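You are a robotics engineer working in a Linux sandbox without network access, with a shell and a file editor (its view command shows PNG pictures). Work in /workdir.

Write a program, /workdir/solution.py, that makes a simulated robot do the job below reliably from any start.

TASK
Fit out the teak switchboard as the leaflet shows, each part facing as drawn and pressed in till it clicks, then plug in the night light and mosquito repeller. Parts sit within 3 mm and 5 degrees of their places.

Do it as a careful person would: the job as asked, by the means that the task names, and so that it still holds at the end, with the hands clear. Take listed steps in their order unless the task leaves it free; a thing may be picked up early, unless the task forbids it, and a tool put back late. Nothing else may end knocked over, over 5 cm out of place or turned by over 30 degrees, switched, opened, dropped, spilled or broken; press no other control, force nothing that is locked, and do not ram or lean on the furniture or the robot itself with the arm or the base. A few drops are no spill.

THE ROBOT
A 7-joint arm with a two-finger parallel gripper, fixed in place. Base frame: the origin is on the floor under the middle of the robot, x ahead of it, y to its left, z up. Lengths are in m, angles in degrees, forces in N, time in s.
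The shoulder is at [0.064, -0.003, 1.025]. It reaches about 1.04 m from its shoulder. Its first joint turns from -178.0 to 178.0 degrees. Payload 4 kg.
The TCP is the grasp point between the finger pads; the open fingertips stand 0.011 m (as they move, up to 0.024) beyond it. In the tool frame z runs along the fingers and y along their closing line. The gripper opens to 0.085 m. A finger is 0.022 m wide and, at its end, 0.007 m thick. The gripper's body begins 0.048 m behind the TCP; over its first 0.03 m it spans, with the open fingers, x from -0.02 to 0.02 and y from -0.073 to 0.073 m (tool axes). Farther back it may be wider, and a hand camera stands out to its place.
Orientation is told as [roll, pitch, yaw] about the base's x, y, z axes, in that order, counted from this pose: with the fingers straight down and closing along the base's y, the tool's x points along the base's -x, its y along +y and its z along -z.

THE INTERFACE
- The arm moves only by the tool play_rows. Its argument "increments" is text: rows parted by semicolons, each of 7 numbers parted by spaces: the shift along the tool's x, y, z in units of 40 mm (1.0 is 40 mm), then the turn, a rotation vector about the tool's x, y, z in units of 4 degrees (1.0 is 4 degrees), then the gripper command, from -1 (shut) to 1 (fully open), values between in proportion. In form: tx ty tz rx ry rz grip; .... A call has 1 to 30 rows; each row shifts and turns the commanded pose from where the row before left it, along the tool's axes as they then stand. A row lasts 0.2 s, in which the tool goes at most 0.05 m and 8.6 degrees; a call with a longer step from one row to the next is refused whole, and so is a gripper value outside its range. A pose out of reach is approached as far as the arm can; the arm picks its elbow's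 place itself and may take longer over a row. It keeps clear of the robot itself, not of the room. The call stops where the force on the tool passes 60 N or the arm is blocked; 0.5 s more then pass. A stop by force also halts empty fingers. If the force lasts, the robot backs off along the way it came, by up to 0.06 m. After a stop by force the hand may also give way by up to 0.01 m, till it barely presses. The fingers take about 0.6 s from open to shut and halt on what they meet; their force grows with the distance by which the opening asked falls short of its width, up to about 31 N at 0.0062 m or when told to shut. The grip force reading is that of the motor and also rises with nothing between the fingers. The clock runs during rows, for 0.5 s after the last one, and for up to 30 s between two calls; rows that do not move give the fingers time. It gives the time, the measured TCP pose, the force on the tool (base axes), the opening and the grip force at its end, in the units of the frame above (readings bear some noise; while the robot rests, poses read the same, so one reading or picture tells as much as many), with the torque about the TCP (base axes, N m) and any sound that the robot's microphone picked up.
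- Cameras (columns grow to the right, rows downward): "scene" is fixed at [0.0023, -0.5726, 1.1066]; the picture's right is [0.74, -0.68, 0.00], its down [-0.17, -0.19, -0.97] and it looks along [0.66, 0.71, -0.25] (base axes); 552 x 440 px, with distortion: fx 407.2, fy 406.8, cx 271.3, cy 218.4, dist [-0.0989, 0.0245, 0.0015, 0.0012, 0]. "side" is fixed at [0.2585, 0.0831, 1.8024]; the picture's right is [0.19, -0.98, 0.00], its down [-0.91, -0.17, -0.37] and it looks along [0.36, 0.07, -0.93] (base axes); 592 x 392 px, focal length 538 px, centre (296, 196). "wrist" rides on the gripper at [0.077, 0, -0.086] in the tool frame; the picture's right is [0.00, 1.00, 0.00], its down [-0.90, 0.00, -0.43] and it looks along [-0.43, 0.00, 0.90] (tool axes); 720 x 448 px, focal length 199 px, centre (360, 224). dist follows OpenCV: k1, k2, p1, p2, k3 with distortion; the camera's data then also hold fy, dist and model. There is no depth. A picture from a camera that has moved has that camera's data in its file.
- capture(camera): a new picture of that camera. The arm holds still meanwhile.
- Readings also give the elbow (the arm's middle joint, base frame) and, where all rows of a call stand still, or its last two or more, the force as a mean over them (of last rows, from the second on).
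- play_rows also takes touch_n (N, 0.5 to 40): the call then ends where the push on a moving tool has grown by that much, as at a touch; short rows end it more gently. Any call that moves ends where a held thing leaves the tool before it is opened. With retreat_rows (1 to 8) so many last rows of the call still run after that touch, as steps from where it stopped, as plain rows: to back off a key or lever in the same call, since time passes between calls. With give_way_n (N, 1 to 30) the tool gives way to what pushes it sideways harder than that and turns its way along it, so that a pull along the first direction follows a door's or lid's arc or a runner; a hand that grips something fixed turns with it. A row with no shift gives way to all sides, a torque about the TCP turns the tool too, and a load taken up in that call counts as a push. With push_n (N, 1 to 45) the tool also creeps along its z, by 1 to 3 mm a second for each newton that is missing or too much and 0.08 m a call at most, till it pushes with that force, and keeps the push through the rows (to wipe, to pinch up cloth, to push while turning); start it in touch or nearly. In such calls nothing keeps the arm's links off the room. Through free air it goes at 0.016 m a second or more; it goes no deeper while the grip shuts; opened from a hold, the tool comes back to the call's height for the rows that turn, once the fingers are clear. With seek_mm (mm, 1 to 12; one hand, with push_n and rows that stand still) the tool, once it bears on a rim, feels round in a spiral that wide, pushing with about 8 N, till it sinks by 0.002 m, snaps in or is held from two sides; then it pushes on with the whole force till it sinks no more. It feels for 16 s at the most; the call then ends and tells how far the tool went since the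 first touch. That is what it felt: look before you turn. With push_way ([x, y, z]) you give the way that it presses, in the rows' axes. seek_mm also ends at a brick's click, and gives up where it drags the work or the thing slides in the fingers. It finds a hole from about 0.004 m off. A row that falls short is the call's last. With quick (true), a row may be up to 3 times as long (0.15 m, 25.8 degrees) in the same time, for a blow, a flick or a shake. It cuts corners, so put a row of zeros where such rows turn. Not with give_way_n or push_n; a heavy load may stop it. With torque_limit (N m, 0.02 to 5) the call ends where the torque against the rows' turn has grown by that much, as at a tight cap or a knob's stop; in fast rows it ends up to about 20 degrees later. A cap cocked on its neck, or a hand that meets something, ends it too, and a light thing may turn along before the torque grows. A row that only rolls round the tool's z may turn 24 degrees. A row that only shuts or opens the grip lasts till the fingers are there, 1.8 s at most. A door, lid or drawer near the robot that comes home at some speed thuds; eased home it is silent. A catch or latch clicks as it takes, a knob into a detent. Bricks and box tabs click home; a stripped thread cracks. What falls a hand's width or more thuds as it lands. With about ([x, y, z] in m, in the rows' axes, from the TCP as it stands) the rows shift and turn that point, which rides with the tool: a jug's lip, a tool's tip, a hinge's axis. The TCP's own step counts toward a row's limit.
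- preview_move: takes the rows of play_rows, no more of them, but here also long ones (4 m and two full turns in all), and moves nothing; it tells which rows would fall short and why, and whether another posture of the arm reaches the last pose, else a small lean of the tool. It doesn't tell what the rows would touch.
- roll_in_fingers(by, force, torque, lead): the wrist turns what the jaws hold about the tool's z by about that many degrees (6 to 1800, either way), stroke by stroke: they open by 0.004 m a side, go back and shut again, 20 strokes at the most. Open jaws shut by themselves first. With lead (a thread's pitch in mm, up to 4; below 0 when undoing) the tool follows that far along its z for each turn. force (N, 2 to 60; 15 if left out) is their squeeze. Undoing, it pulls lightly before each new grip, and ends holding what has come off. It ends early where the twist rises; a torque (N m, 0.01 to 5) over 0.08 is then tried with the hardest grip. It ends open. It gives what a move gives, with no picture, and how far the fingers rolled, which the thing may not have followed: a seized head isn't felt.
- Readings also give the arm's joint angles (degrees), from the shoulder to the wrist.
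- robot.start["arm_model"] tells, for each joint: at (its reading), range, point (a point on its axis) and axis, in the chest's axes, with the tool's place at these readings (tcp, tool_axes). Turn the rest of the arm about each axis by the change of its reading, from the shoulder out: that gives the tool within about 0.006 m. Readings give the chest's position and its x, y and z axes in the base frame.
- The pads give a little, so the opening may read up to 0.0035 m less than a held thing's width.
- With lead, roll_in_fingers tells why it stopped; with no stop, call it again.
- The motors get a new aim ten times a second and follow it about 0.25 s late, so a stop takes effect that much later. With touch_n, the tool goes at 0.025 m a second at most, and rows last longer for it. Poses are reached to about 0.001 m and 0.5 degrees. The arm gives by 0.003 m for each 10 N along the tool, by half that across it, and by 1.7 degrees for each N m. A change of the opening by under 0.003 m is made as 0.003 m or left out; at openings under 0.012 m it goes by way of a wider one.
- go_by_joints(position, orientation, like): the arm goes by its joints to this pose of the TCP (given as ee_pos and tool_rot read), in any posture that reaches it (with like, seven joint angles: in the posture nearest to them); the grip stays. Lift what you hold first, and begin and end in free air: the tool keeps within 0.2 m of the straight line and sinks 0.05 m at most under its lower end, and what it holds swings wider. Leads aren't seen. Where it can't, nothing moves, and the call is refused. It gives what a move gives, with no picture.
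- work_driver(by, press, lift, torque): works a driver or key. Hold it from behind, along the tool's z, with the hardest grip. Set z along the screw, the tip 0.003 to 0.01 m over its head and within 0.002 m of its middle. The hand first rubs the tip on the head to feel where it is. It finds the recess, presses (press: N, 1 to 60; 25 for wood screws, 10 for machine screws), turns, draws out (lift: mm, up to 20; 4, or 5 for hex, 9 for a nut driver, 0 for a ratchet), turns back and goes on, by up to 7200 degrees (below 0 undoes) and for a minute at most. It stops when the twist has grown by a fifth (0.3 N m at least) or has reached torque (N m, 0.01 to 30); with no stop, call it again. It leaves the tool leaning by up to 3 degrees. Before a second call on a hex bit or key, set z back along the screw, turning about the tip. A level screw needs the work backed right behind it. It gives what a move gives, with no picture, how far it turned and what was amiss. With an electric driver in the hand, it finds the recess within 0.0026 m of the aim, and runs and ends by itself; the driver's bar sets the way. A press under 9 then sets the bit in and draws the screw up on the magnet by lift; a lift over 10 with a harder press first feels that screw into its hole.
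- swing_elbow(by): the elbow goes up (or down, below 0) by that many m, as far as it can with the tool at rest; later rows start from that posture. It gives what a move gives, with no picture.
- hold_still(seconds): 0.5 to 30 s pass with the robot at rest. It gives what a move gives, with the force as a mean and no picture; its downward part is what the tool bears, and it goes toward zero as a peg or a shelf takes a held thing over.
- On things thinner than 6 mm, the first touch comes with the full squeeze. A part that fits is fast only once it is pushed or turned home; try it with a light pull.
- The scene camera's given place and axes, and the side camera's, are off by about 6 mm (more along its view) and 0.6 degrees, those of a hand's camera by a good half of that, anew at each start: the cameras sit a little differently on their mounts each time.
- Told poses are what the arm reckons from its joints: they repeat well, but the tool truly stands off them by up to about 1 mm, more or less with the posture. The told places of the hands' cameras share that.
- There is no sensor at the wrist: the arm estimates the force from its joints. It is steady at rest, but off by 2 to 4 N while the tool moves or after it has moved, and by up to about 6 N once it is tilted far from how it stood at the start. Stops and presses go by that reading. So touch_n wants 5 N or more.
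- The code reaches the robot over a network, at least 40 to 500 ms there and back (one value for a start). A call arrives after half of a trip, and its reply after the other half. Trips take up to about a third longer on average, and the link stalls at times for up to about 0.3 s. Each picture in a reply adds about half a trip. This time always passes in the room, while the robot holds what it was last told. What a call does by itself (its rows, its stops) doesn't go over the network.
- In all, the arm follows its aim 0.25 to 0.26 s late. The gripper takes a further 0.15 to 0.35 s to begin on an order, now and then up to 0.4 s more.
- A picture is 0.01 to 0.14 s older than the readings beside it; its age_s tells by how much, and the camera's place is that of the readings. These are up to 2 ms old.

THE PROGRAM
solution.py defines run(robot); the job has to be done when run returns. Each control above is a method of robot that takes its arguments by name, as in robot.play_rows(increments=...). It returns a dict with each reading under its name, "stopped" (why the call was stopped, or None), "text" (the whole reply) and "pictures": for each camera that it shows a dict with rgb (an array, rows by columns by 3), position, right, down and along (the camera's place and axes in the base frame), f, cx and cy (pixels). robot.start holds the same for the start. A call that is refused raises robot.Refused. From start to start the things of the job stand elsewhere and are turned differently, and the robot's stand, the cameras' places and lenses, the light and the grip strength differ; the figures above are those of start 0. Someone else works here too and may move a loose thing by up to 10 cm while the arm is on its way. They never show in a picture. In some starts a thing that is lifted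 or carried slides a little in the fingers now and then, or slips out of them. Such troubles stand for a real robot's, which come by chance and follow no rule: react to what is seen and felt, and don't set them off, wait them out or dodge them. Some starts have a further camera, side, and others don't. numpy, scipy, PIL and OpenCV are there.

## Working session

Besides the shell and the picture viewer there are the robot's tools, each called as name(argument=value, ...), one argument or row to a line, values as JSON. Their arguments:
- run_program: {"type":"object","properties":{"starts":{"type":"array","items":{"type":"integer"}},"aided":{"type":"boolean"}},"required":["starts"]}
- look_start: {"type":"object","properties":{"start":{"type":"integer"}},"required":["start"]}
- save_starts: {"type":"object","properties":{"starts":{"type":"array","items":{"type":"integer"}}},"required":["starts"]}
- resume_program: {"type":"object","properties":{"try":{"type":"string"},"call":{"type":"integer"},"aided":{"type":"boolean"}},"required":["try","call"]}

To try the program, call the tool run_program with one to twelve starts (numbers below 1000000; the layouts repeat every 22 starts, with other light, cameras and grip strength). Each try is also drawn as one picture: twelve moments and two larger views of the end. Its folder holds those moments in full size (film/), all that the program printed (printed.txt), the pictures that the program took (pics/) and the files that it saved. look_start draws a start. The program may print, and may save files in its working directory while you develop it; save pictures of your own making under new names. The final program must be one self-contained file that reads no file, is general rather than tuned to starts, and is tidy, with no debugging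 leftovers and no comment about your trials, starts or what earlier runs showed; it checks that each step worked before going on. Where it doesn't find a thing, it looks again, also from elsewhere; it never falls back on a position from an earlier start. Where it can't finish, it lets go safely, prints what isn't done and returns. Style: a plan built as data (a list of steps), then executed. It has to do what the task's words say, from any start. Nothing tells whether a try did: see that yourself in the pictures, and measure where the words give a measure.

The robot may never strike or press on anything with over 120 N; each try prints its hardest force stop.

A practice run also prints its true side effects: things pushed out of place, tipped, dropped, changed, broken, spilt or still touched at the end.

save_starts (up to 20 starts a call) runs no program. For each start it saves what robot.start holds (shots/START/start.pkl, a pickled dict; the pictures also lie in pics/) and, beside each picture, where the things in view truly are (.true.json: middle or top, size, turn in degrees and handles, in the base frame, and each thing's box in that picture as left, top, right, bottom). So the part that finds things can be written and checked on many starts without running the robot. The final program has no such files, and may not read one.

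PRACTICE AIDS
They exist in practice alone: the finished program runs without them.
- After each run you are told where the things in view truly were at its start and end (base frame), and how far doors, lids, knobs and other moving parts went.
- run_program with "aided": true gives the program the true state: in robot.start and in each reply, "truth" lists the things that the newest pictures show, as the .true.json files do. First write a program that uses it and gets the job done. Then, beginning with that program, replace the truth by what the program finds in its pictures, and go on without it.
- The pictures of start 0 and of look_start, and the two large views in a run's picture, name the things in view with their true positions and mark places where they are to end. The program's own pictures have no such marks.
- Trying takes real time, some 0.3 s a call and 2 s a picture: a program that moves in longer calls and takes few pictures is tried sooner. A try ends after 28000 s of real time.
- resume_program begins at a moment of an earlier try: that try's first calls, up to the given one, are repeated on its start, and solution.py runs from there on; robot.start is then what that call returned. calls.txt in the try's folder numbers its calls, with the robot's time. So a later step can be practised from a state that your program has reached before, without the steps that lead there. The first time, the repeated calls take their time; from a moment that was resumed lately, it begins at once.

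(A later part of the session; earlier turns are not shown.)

run_program(
  starts=[22,23,24,25,26,27,28,29,30,31,32],
  aided=true,
)

```text
start 22: the program ran to its end; ended at 68 s after 37 calls; force stops 0; side effects: none; picture: runs/009_start22/film.png
truly, at the start (base frame, m): rocker module middle [0.577, 0.415, 0.767], turned -90.0 degrees; rocker module middle [0.629, 0.472, 0.758], turned 129.0 degrees; rocker module middle [0.529, -0.127, 0.758], turned -148.0 degrees; rocker module middle [0.692, -0.165, 0.758], turned 134.0 degrees; fuse module middle [0.698, 0.397, 0.758], turned -46.0 degrees; indicator module middle [0.668, 0.344, 0.758], turned 64.0 degrees; fan regulator module middle [0.568, 0.505, 0.77], turned -96.0 degrees; two-pin module middle [0.633, -0.077, 0.758], turned 7.0 degrees; three-pin module middle [0.482, -0.02, 0.757], turned 102.0 degrees; cover frame middle [0.587, 0.14, 0.761], turned -90.0 degrees; porcelain fuse carrier middle [0.739, 0.52, 0.758], turned 1.0 degrees; regulator cap middle [0.597, -0.285, 0.756], turned -176.0 degrees; night light middle [0.759, -0.105, 0.782], turned -90.0 degrees; mosquito repeller middle [0.826, -0.269, 0.767], turned 14.0 degrees; teak switch case middle [0.717, 0.14, 0.769], turned -90.0 degrees; switchboard work board middle [0.697, 0.14, 0.749], turned -90.0 degrees
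truly, at the end (base frame, m): rocker module middle [0.577, 0.415, 0.767], turned -90.0 degrees; rocker module middle [0.629, 0.472, 0.758], turned 129.0 degrees; rocker module middle [0.529, -0.127, 0.758], turned -148.0 degrees; rocker module middle [0.692, -0.165, 0.758], turned 134.0 degrees; fuse module middle [0.698, 0.397, 0.758], turned -46.0 degrees; indicator module middle [0.668, 0.344, 0.758], turned 64.0 degrees; fan regulator module middle [0.568, 0.505, 0.77], turned -96.0 degrees; two-pin module middle [0.633, -0.077, 0.758], turned 7.0 degrees; three-pin module middle [0.482, -0.02, 0.757], turned 102.0 degrees; cover frame middle [0.587, 0.14, 0.761], turned -90.0 degrees; porcelain fuse carrier middle [0.739, 0.52, 0.758], turned 1.0 degrees; regulator cap middle [0.597, -0.285, 0.756], turned -176.0 degrees; night light middle [0.759, -0.105, 0.782], turned -90.0 degrees; mosquito repeller middle [0.826, -0.269, 0.767], turned 14.0 degrees; washing basket middle [0.77, 0.755, 0.78], turned 0.0 degrees; green school t-shirt middle [0.773, 0.761, 0.769], its own corners (two of the hem, then the upper outer ends) [[0.786, 0.728, 0.745], [0.79, 0.754, 0.74], [0.858, 0.819, 0.74], [0.671, 0.734, 0.74]], the middle of its top edge [0.755, 0.805, 0.741], 22% lying open
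no ik [0.65956304 0.5        0.87087011]

start 23: the program ran to its end; ended at 73 s after 37 calls; force stops 0; side effects: none; picture: runs/009_start23/film.png
truly, at the start (base frame, m): rocker module middle [0.513, 0.546, 0.758], turned -69.0 degrees; rocker module middle [0.61, 0.465, 0.758], turned 123.0 degrees; rocker module middle [0.655, -0.082, 0.758], turned 7.0 degrees; rocker module middle [0.516, -0.261, 0.754], turned -86.0 degrees; fuse module middle [0.598, 0.401, 0.758], turned 59.0 degrees; indicator module middle [0.768, 0.277, 0.758], turned 73.0 degrees; fan regulator module middle [0.636, 0.562, 0.77], turned -87.0 degrees; two-pin module middle [0.661, -0.024, 0.758], turned -8.0 degrees; three-pin module middle [0.596, -0.042, 0.765], turned -94.0 degrees; cover frame middle [0.537, 0.19, 0.761], turned -90.0 degrees; porcelain fuse carrier middle [0.704, 0.402, 0.758], turned 90.0 degrees; regulator cap middle [0.553, -0.143, 0.756], turned -156.0 degrees; night light middle [0.445, 0.034, 0.749], turned 156.0 degrees; mosquito repeller middle [0.658, -0.185, 0.767], turned -73.0 degrees
truly, at the end (base frame, m): rocker module middle [0.513, 0.546, 0.758], turned -69.0 degrees; rocker module middle [0.61, 0.465, 0.758], turned 123.0 degrees; rocker module middle [0.655, -0.082, 0.758], turned 7.0 degrees; rocker module middle [0.516, -0.261, 0.754], turned -86.0 degrees; fuse module middle [0.598, 0.401, 0.758], turned 59.0 degrees; indicator module middle [0.768, 0.277, 0.758], turned 73.0 degrees; fan regulator module middle [0.636, 0.562, 0.77], turned -87.0 degrees; two-pin module middle [0.661, -0.024, 0.758], turned -8.0 degrees; three-pin module middle [0.596, -0.042, 0.765], turned -94.0 degrees; cover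 frame middle [0.537, 0.19, 0.761], turned -90.0 degrees; porcelain fuse carrier middle [0.704, 0.402, 0.758], turned 90.0 degrees; regulator cap middle [0.553, -0.143, 0.756], turned -156.0 degrees; night light middle [0.445, 0.034, 0.749], turned 156.0 degrees; mosquito repeller middle [0.658, -0.185, 0.767], turned -73.0 degrees; washing basket middle [0.72, 0.805, 0.78], turned 0.0 degrees; green school t-shirt middle [0.723, 0.811, 0.769], its own corners (two of the hem, then the upper outer ends) [[0.736, 0.778, 0.745], [0.74, 0.804, 0.74], [0.808, 0.869, 0.74], [0.621, 0.784, 0.74]], the middle of its top edge [0.705, 0.855, 0.741], 22% lying open
no ik [0.60956304 0.55       0.87087011]

start 24: the program ran to its end; ended at 75 s after 35 calls; force stops 0; side effects: none; picture: runs/009_start24/film.png
truly, at the start (base frame, m): rocker module middle [0.452, 0.4, 0.758], turned -81.0 degrees; rocker module middle [0.529, 0.339, 0.758], turned 102.0 degrees; rocker module middle [0.529, -0.114, 0.758], turned -116.0 degrees; rocker module middle [0.477, -0.281, 0.758], turned -52.0 degrees; fuse module middle [0.644, 0.232, 0.758], turned 147.0 degrees; indicator module middle [0.539, 0.398, 0.758], turned -111.0 degrees; fan regulator module middle [0.422, 0.511, 0.77], turned 20.0 degrees; two-pin module middle [0.45, -0.08, 0.758], turned -27.0 degrees; three-pin module middle [0.357, -0.074, 0.76], turned -54.0 degrees; cover frame middle [0.437, 0.14, 0.761], turned -90.0 degrees; porcelain fuse carrier middle [0.623, 0.455, 0.758], turned 112.0 degrees; regulator cap middle [0.526, -0.212, 0.756], turned -27.0 degrees; night light middle [0.633, -0.052, 0.761], turned 143.0 degrees; mosquito repeller middle [0.642, -0.251, 0.767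], turned -31.0 degrees
truly, at the end (base frame, m): rocker module middle [0.452, 0.4, 0.758], turned -81.0 degrees; rocker module middle [0.529, 0.339, 0.758], turned 102.0 degrees; rocker module middle [0.529, -0.114, 0.758], turned -116.0 degrees; rocker module middle [0.477, -0.281, 0.758], turned -52.0 degrees; fuse module middle [0.644, 0.232, 0.758], turned 147.0 degrees; indicator module middle [0.539, 0.398, 0.758], turned -111.0 degrees; fan regulator module middle [0.422, 0.511, 0.77], turned 20.0 degrees; two-pin module middle [0.45, -0.08, 0.758], turned -27.0 degrees; three-pin module middle [0.357, -0.074, 0.76], turned -54.0 degrees; cover frame middle [0.437, 0.14, 0.761], turned -90.0 degrees; porcelain fuse carrier middle [0.623, 0.455, 0.758], turned 112.0 degrees; regulator cap middle [0.526, -0.212, 0.756], turned -27.0 degrees; night light middle [0.633, -0.052, 0.761], turned 143.0 degrees; mosquito repeller middle [0.642, -0.251, 0.767], turned -31.0 degrees; washing basket middle [0.62, 0.755, 0.78], turned 0.0 degrees; green school t-shirt middle [0.623, 0.761, 0.769], its own corners (two of the hem, then the upper outer ends) [[0.636, 0.728, 0.745], [0.64, 0.754, 0.74], [0.708, 0.819, 0.74], [0.521, 0.734, 0.74]], the middle of its top edge [0.605, 0.805, 0.741], 22% lying open
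no ik [ 0.34956304 -0.04        0.87087011]
no ik [ 0.36782301 -0.04        0.86241748]
no ik [ 0.38727335 -0.04        0.85726408]

start 25: the program ran to its end; ended at 63 s after 37 calls; force stops 0; side effects: none; picture: runs/009_start25/film.png
truly, at the start (base frame, m): rocker module middle [0.579, 0.367, 0.758], turned 63.0 degrees; rocker module middle [0.548, 0.489, 0.758], turned -177.0 degrees; rocker module middle [0.405, -0.166, 0.752], turned -180.0 degrees; rocker module middle [0.545, -0.23, 0.758], turned -25.0 degrees; fuse module middle [0.609, 0.466, 0.758], turned 108.0 degrees; indicator module middle [0.506, 0.3, 0.758], turned 42.0 degrees; fan regulator module middle [0.504, 0.419, 0.77], turned 166.0 degrees; two-pin module middle [0.524, -0.11, 0.758], turned 10.0 degrees; three-pin module middle [0.585, -0.136, 0.765], turned 134.0 degrees; cover frame middle [0.487, 0.09, 0.761], turned -90.0 degrees; porcelain fuse carrier middle [0.714, 0.32, 0.758], turned 47.0 degrees; regulator cap middle [0.447, -0.255, 0.756], turned -33.0 degrees; night light middle [0.657, -0.106, 0.761], turned -4.0 degrees; mosquito repeller middle [0.694, -0.288, 0.767], turned -82.0 degrees; teak switch case middle [0.617, 0.09, 0.769], turned -90.0 degrees; switchboard work board middle [0.597, 0.09, 0.749], turned -90.0 degrees
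truly, at the end (base frame, m): rocker module middle [0.579, 0.367, 0.758], turned 63.0 degrees; rocker module middle [0.548, 0.489, 0.758], turned -177.0 degrees; rocker module middle [0.405, -0.166, 0.752], turned -180.0 degrees; rocker module middle [0.545, -0.23, 0.758], turned -25.0 degrees; fuse module middle [0.609, 0.466, 0.758], turned 108.0 degrees; indicator module middle [0.506, 0.3, 0.758], turned 42.0 degrees; fan regulator module middle [0.504, 0.419, 0.77], turned 166.0 degrees; two-pin module middle [0.524, -0.11, 0.758], turned 10.0 degrees; three-pin module middle [0.585, -0.136, 0.765], turned 134.0 degrees; cover frame middle [0.487, 0.09, 0.761], turned -90.0 degrees; porcelain fuse carrier middle [0.714, 0.32, 0.758], turned 47.0 degrees; regulator cap middle [0.447, -0.255, 0.756], turned -33.0 degrees; night light middle [0.657, -0.106, 0.761], turned -4.0 degrees; mosquito repeller middle [0.694, -0.288, 0.767], turned -82.0 degrees; washing basket middle [0.67, 0.705, 0.78], turned 0.0 degrees; green school t-shirt middle [0.673, 0.711, 0.769], its own corners (two of the hem, then the upper outer ends) [[0.686, 0.678, 0.745], [0.69, 0.704, 0.74], [0.758, 0.769, 0.74], [0.571, 0.684, 0.74]], the middle of its top edge [0.655, 0.755, 0.741], 22% lying open

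start 26: the program ran to its end; ended at 68 s after 37 calls; force stops 0; side effects: none; picture: runs/009_start26/film.png
truly, at the start (base frame, m): rocker module middle [0.539, 0.336, 0.758], turned -118.0 degrees; rocker module middle [0.65, 0.437, 0.758], turned 78.0 degrees; rocker module middle [0.484, -0.185, 0.758], turned -44.0 degrees; rocker module middle [0.464, -0.313, 0.754], turned -169.0 degrees; fuse module middle [0.619, 0.376, 0.758], turned -13.0 degrees; indicator module middle [0.795, 0.13, 0.758], turned 48.0 degrees; fan regulator module middle [0.53, 0.399, 0.77], turned 73.0 degrees; two-pin module middle [0.457, -0.04, 0.752], turned -180.0 degrees; three-pin module middle [0.645, -0.131, 0.765], turned -5.0 degrees; cover frame middle [0.537, 0.09, 0.761], turned -90.0 degrees; porcelain fuse carrier middle [0.769, 0.234, 0.758], turned -159.0 degrees; regulator cap middle [0.584, -0.328, 0.756], turned -50.0 degrees; night light middle [0.709, -0.155, 0.782], turned -90.0 degrees; mosquito repeller middle [0.659, -0.227, 0.767], turned 156.0 degrees; teak switch case middle [0.667, 0.09, 0.769], turned -90.0 degrees; switchboard work board middle [0.647, 0.09, 0.749], turned -90.0 degrees
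truly, at the end (base frame, m): rocker module middle [0.539, 0.336, 0.758], turned -118.0 degrees; rocker module middle [0.65, 0.437, 0.758], turned 78.0 degrees; rocker module middle [0.484, -0.185, 0.758], turned -44.0 degrees; rocker module middle [0.464, -0.313, 0.754], turned -169.0 degrees; fuse module middle [0.619, 0.376, 0.758], turned -13.0 degrees; indicator module middle [0.795, 0.13, 0.758], turned 48.0 degrees; fan regulator module middle [0.53, 0.399, 0.77], turned 73.0 degrees; two-pin module middle [0.457, -0.04, 0.752], turned -180.0 degrees; three-pin module middle [0.645, -0.131, 0.765], turned -5.0 degrees; cover frame middle [0.537, 0.09, 0.761], turned -90.0 degrees; porcelain fuse carrier middle [0.769, 0.234, 0.758], turned -159.0 degrees; regulator cap middle [0.584, -0.328, 0.756], turned -50.0 degrees; night light middle [0.709, -0.155, 0.782], turned -90.0 degrees; mosquito repeller middle [0.659, -0.227, 0.767], turned 156.0 degrees; washing basket middle [0.72, 0.705, 0.78], turned 0.0 degrees; green school t-shirt middle [0.723, 0.711, 0.769], its own corners (two of the hem, then the upper outer ends) [[0.736, 0.678, 0.745], [0.74, 0.704, 0.74], [0.808, 0.769, 0.74], [0.621, 0.684, 0.74]], the middle of its top edge [0.705, 0.755, 0.741], 22% lying open

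start 27: the program ran to its end; ended at 69 s after 37 calls; force stops 0; side effects: none; picture: runs/009_start27/film.png
truly, at the start (base frame, m): rocker module middle [0.692, 0.284, 0.758], turned 157.0 degrees; rocker module middle [0.638, 0.435, 0.758], turned -140.0 degrees; rocker module middle [0.5, -0.214, 0.754], turned -172.0 degrees; rocker module middle [0.704, -0.296, 0.758], turned -112.0 degrees; fuse module middle [0.832, 0.041, 0.758], turned 29.0 degrees; indicator module middle [0.587, 0.283, 0.758], turned -180.0 degrees; fan regulator module middle [0.567, 0.406, 0.77], turned -40.0 degrees; two-pin module middle [0.508, -0.137, 0.753], turned 163.0 degrees; three-pin module middle [0.667, -0.195, 0.765], turned -90.0 degrees; cover frame middle [0.587, 0.04, 0.761], turned -90.0 degrees; porcelain fuse carrier middle [0.749, 0.387, 0.758], turned 139.0 degrees; regulator cap middle [0.682, -0.366, 0.756], turned 103.0 degrees; night light middle [0.759, -0.205, 0.782], turned -90.0 degrees; mosquito repeller middle [0.802, -0.368, 0.767], turned 125.0 degrees
truly, at the end (base frame, m): rocker module middle [0.692, 0.284, 0.758], turned 157.0 degrees; rocker module middle [0.638, 0.435, 0.758], turned -140.0 degrees; rocker module middle [0.5, -0.214, 0.754], turned -172.0 degrees; rocker module middle [0.704, -0.296, 0.758], turned -112.0 degrees; fuse module middle [0.832, 0.041, 0.758], turned 29.0 degrees; indicator module middle [0.587, 0.283, 0.758], turned -180.0 degrees; fan regulator module middle [0.567, 0.406, 0.77], turned -40.0 degrees; two-pin module middle [0.508, -0.137, 0.753], turned 163.0 degrees; three-pin module middle [0.667, -0.195, 0.765], turned -90.0 degrees; cover frame middle [0.587, 0.04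, 0.761], turned -90.0 degrees; porcelain fuse carrier middle [0.749, 0.387, 0.758], turned 139.0 degrees; regulator cap middle [0.682, -0.366, 0.756], turned 103.0 degrees; night light middle [0.759, -0.205, 0.782], turned -90.0 degrees; mosquito repeller middle [0.802, -0.368, 0.767], turned 125.0 degrees; washing basket middle [0.77, 0.655, 0.78], turned 0.0 degrees; green school t-shirt middle [0.773, 0.661, 0.769], its own corners (two of the hem, then the upper outer ends) [[0.786, 0.628, 0.745], [0.79, 0.654, 0.74], [0.858, 0.719, 0.74], [0.671, 0.634, 0.74]], the middle of its top edge [0.755, 0.705, 0.741], 22% lying open

start 28: the program ran to its end; ended at 70 s after 37 calls; force stops 0; side effects: none; picture: runs/009_start28/film.png
truly, at the start (base frame, m): rocker module middle [0.527, 0.365, 0.767], turned -90.0 degrees; rocker module middle [0.636, 0.4, 0.758], turned 27.0 degrees; rocker module middle [0.558, -0.18, 0.758], turned 39.0 degrees; rocker module middle [0.634, -0.333, 0.758], turned -174.0 degrees; fuse module middle [0.595, 0.094, 0.758], turned -3.0 degrees; indicator module middle [0.593, 0.467, 0.758], turned -167.0 degrees; fan regulator module middle [0.595, 0.305, 0.77], turned -34.0 degrees; two-pin module middle [0.465, -0.074, 0.754], turned -171.0 degrees; three-pin module middle [0.436, -0.153, 0.757], turned 89.0 degrees; cover frame middle [0.537, 0.09, 0.761], turned -90.0 degrees; porcelain fuse carrier middle [0.682, 0.293, 0.758], turned 70.0 degrees; regulator cap middle [0.625, -0.237, 0.756], turned -5.0 degrees; night light middle [0.66, -0.177, 0.761], turned -88.0 degrees; mosquito repeller middle [0.699, -0.303, 0.767], turned -117.0 degrees; teak switch case middle [0.667, 0.09, 0.769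], turned -90.0 degrees; switchboard work board middle [0.647, 0.09, 0.749], turned -90.0 degrees
truly, at the end (base frame, m): rocker module middle [0.527, 0.365, 0.767], turned -90.0 degrees; rocker module middle [0.636, 0.4, 0.758], turned 27.0 degrees; rocker module middle [0.558, -0.18, 0.758], turned 39.0 degrees; rocker module middle [0.634, -0.333, 0.758], turned -174.0 degrees; fuse module middle [0.595, 0.094, 0.758], turned -3.0 degrees; indicator module middle [0.593, 0.467, 0.758], turned -167.0 degrees; fan regulator module middle [0.595, 0.305, 0.77], turned -34.0 degrees; two-pin module middle [0.465, -0.074, 0.754], turned -171.0 degrees; three-pin module middle [0.436, -0.153, 0.757], turned 89.0 degrees; cover frame middle [0.537, 0.09, 0.761], turned -90.0 degrees; porcelain fuse carrier middle [0.682, 0.293, 0.758], turned 70.0 degrees; regulator cap middle [0.625, -0.237, 0.756], turned -5.0 degrees; night light middle [0.66, -0.177, 0.761], turned -88.0 degrees; mosquito repeller middle [0.699, -0.303, 0.767], turned -117.0 degrees; washing basket middle [0.72, 0.705, 0.78], turned 0.0 degrees; green school t-shirt middle [0.723, 0.711, 0.769], its own corners (two of the hem, then the upper outer ends) [[0.736, 0.678, 0.745], [0.74, 0.704, 0.74], [0.808, 0.769, 0.74], [0.621, 0.684, 0.74]], the middle of its top edge [0.705, 0.755, 0.741], 22% lying open

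start 29: the program ran to its end; ended at 81 s after 37 calls; force stops 0; side effects: none; picture: runs/009_start29/film.png
truly, at the start (base frame, m): rocker module middle [0.559, 0.346, 0.758], turned -9.0 degrees; rocker module middle [0.667, 0.47, 0.767], turned 0.0 degrees; rocker module middle [0.614, -0.128, 0.758], turned 6.0 degrees; rocker module middle [0.68, -0.148, 0.758], turned 146.0 degrees; fuse module middle [0.686, 0.36, 0.758], turned -4.0 degrees; indicator module middle [0.649, 0.537, 0.758], turned 126.0 degrees; fan regulator module middle [0.577, 0.49, 0.77], turned -90.0 degrees; two-pin module middle [0.503, -0.022, 0.75], turned 170.0 degrees; three-pin module middle [0.694, -0.075, 0.765], turned 41.0 degrees; cover frame middle [0.587, 0.14, 0.761], turned -90.0 degrees; porcelain fuse carrier middle [0.705, 0.432, 0.758], turned -175.0 degrees; regulator cap middle [0.505, 0.093, 0.748], turned 76.0 degrees; night light middle [0.759, -0.105, 0.782], turned -90.0 degrees; mosquito repeller middle [0.832, -0.211, 0.767], turned -40.0 degrees
truly, at the end (base frame, m): rocker module middle [0.559, 0.346, 0.758], turned -9.0 degrees; rocker module middle [0.667, 0.47, 0.767], turned 0.0 degrees; rocker module middle [0.614, -0.128, 0.758], turned 6.0 degrees; rocker module middle [0.68, -0.148, 0.758], turned 146.0 degrees; fuse module middle [0.686, 0.36, 0.758], turned -4.0 degrees; indicator module middle [0.649, 0.537, 0.758], turned 126.0 degrees; fan regulator module middle [0.577, 0.49, 0.77], turned -90.0 degrees; two-pin module middle [0.503, -0.022, 0.75], turned 170.0 degrees; three-pin module middle [0.694, -0.075, 0.765], turned 41.0 degrees; cover frame middle [0.587, 0.14, 0.761], turned -90.0 degrees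; porcelain fuse carrier middle [0.705, 0.432, 0.758], turned -175.0 degrees; regulator cap middle [0.505, 0.093, 0.748], turned 76.0 degrees; night light middle [0.759, -0.105, 0.782], turned -90.0 degrees; mosquito repeller middle [0.832, -0.211, 0.767], turned -40.0 degrees; washing basket middle [0.77, 0.755, 0.78], turned 0.0 degrees; green school t-shirt middle [0.773, 0.761, 0.769], its own corners (two of the hem, then the upper outer ends) [[0.786, 0.728, 0.745], [0.79, 0.754, 0.74], [0.858, 0.819, 0.74], [0.671, 0.734, 0.74]], the middle of its top edge [0.755, 0.805, 0.741], 22% lying open
no ik [0.65956304 0.5        0.87087011]

start 30: the program ran to its end; ended at 69 s after 37 calls; force stops 0; side effects: none; picture: runs/009_start30/film.png
truly, at the start (base frame, m): rocker module middle [0.321, 0.586, 0.758], turned -115.0 degrees; rocker module middle [0.272, 0.557, 0.758], turned -119.0 degrees; rocker module middle [0.68, 0.065, 0.767], turned -45.0 degrees; rocker module middle [0.734, 0.026, 0.758], turned -138.0 degrees; fuse module middle [0.399, 0.525, 0.758], turned -120.0 degrees; indicator module middle [0.375, 0.43, 0.758], turned -67.0 degrees; fan regulator module middle [0.342, 0.495, 0.77], turned 55.0 degrees; two-pin module middle [0.638, 0.107, 0.765], turned -45.0 degrees; three-pin module middle [0.733, 0.174, 0.765], turned 77.0 degrees; cover frame middle [0.493, 0.266, 0.761], turned -45.0 degrees; porcelain fuse carrier middle [0.435, 0.631, 0.758], turned -111.0 degrees; regulator cap middle [0.764, -0.067, 0.756], turned 147.0 degrees; night light middle [0.589, 0.037, 0.749], turned -135.0 degrees; mosquito repeller middle [0.855, 0.09, 0.767], turned 14.0 degrees; teak switch case middle [0.585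, 0.358, 0.769], turned -45.0 degrees; switchboard work board middle [0.571, 0.344, 0.749], turned -45.0 degrees
truly, at the end (base frame, m): rocker module middle [0.321, 0.586, 0.758], turned -115.0 degrees; rocker module middle [0.272, 0.557, 0.758], turned -119.0 degrees; rocker module middle [0.68, 0.065, 0.767], turned -45.0 degrees; rocker module middle [0.734, 0.026, 0.758], turned -138.0 degrees; fuse module middle [0.399, 0.525, 0.758], turned -120.0 degrees; indicator module middle [0.375, 0.43, 0.758], turned -67.0 degrees; fan regulator module middle [0.342, 0.495, 0.77], turned 55.0 degrees; two-pin module middle [0.638, 0.107, 0.765], turned -45.0 degrees; three-pin module middle [0.733, 0.174, 0.765], turned 77.0 degrees; cover frame middle [0.493, 0.266, 0.761], turned -45.0 degrees; porcelain fuse carrier middle [0.435, 0.631, 0.758], turned -111.0 degrees; regulator cap middle [0.764, -0.067, 0.756], turned 147.0 degrees; night light middle [0.589, 0.037, 0.749], turned -135.0 degrees; mosquito repeller middle [0.855, 0.09, 0.767], turned 14.0 degrees; washing basket middle [0.188, 0.831, 0.78], turned 45.0 degrees; green school t-shirt middle [0.185, 0.837, 0.769], its own corners (two of the hem, then the upper outer ends) [[0.219, 0.823, 0.745], [0.202, 0.844, 0.74], [0.205, 0.938, 0.74], [0.133, 0.746, 0.74]], the middle of its top edge [0.142, 0.855, 0.741], 22% lying open

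start 31: the program ran to its end; ended at 64 s after 37 calls; force stops 0; side effects: none; picture: runs/009_start31/film.png
truly, at the start (base frame, m): rocker module middle [0.527, 0.315, 0.767], turned -90.0 degrees; rocker module middle [0.66, 0.431, 0.758], turned 82.0 degrees; rocker module middle [0.527, -0.235, 0.767], turned -90.0 degrees; rocker module middle [0.628, -0.327, 0.758], turned 152.0 degrees; fuse module middle [0.512, 0.436, 0.758], turned 82.0 degrees; indicator module middle [0.767, 0.11, 0.758], turned -33.0 degrees; fan regulator module middle [0.558, 0.375, 0.77], turned 26.0 degrees; two-pin module middle [0.457, -0.153, 0.751], turned 177.0 degrees; three-pin module middle [0.59, -0.173, 0.765], turned -47.0 degrees; cover frame middle [0.537, 0.04, 0.761], turned -90.0 degrees; porcelain fuse carrier middle [0.738, 0.348, 0.758], turned 76.0 degrees; regulator cap middle [0.484, -0.294, 0.756], turned -173.0 degrees; night light middle [0.709, -0.205, 0.782], turned -90.0 degrees; mosquito repeller middle [0.736, -0.373, 0.767], turned 132.0 degrees; teak switch case middle [0.667, 0.04, 0.769], turned -90.0 degrees; switchboard work board middle [0.647, 0.04, 0.749], turned -90.0 degrees
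truly, at the end (base frame, m): rocker module middle [0.527, 0.315, 0.767], turned -90.0 degrees; rocker module middle [0.66, 0.431, 0.758], turned 82.0 degrees; rocker module middle [0.527, -0.235, 0.767], turned -90.0 degrees; rocker module middle [0.628, -0.327, 0.758], turned 152.0 degrees; fuse module middle [0.512, 0.436, 0.758], turned 82.0 degrees; indicator module middle [0.767, 0.11, 0.758], turned -33.0 degrees; fan regulator module middle [0.558, 0.375, 0.77], turned 26.0 degrees; two-pin module middle [0.457, -0.153, 0.751], turned 177.0 degrees; three-pin module middle [0.59, -0.173, 0.765], turned -47.0 degrees; cover frame middle [0.537, 0.04, 0.761], turned -90.0 degrees; porcelain fuse carrier middle [0.738, 0.348, 0.758], turned 76.0 degrees; regulator cap middle [0.484, -0.294, 0.756], turned -173.0 degrees; night light middle [0.709, -0.205, 0.782], turned -90.0 degrees; mosquito repeller middle [0.736, -0.373, 0.767], turned 132.0 degrees; washing basket middle [0.72, 0.655, 0.78], turned 0.0 degrees; green school t-shirt middle [0.723, 0.661, 0.769], its own corners (two of the hem, then the upper outer ends) [[0.736, 0.628, 0.745], [0.74, 0.654, 0.74], [0.808, 0.719, 0.74], [0.621, 0.634, 0.74]], the middle of its top edge [0.705, 0.705, 0.741], 22% lying open

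start 32: the program ran to its end; ended at 71 s after 37 calls; force stops 0; side effects: none; picture: runs/009_start32/film.png
truly, at the start (base frame, m): rocker module middle [0.469, 0.473, 0.758], turned 150.0 degrees; rocker module middle [0.554, 0.443, 0.758], turned -152.0 degrees; rocker module middle [0.397, -0.034, 0.754], turned -177.0 degrees; rocker module middle [0.482, -0.31, 0.758], turned 37.0 degrees; fuse module middle [0.558, 0.381, 0.758], turned -82.0 degrees; indicator module middle [0.507, 0.321, 0.758], turned 79.0 degrees; fan regulator module middle [0.597, 0.303, 0.77], turned -93.0 degrees; two-pin module middle [0.447, -0.175, 0.758], turned 59.0 degrees; three-pin module middle [0.519, -0.152, 0.765], turned -94.0 degrees; cover frame middle [0.487, 0.09, 0.761], turned -90.0 degrees; porcelain fuse carrier middle [0.618, 0.437, 0.758], turned -110.0 degrees; regulator cap middle [0.558, -0.321, 0.756], turned 110.0 degrees; night light middle [0.659, -0.155, 0.782], turned -90.0 degrees; mosquito repeller middle [0.739, -0.258, 0.767], turned 54.0 degrees
truly, at the end (base frame, m): rocker module middle [0.469, 0.473, 0.758], turned 150.0 degrees; rocker module middle [0.554, 0.443, 0.758], turned -152.0 degrees; rocker module middle [0.397, -0.034, 0.754], turned -177.0 degrees; rocker module middle [0.482, -0.31, 0.758], turned 37.0 degrees; fuse module middle [0.558, 0.381, 0.758], turned -82.0 degrees; indicator module middle [0.507, 0.321, 0.758], turned 79.0 degrees; fan regulator module middle [0.597, 0.303, 0.77], turned -93.0 degrees; two-pin module middle [0.447, -0.175, 0.758], turned 59.0 degrees; three-pin module middle [0.519, -0.152, 0.765], turned -94.0 degrees; cover frame middle [0.487, 0.09, 0.761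], turned -90.0 degrees; porcelain fuse carrier middle [0.618, 0.437, 0.758], turned -110.0 degrees; regulator cap middle [0.558, -0.321, 0.756], turned 110.0 degrees; night light middle [0.659, -0.155, 0.782], turned -90.0 degrees; mosquito repeller middle [0.739, -0.258, 0.767], turned 54.0 degrees; washing basket middle [0.67, 0.705, 0.78], turned 0.0 degrees; green school t-shirt middle [0.673, 0.711, 0.769], its own corners (two of the hem, then the upper outer ends) [[0.686, 0.678, 0.745], [0.69, 0.704, 0.74], [0.758, 0.769, 0.74], [0.571, 0.684, 0.74]], the middle of its top edge [0.655, 0.755, 0.741], 22% lying open
```

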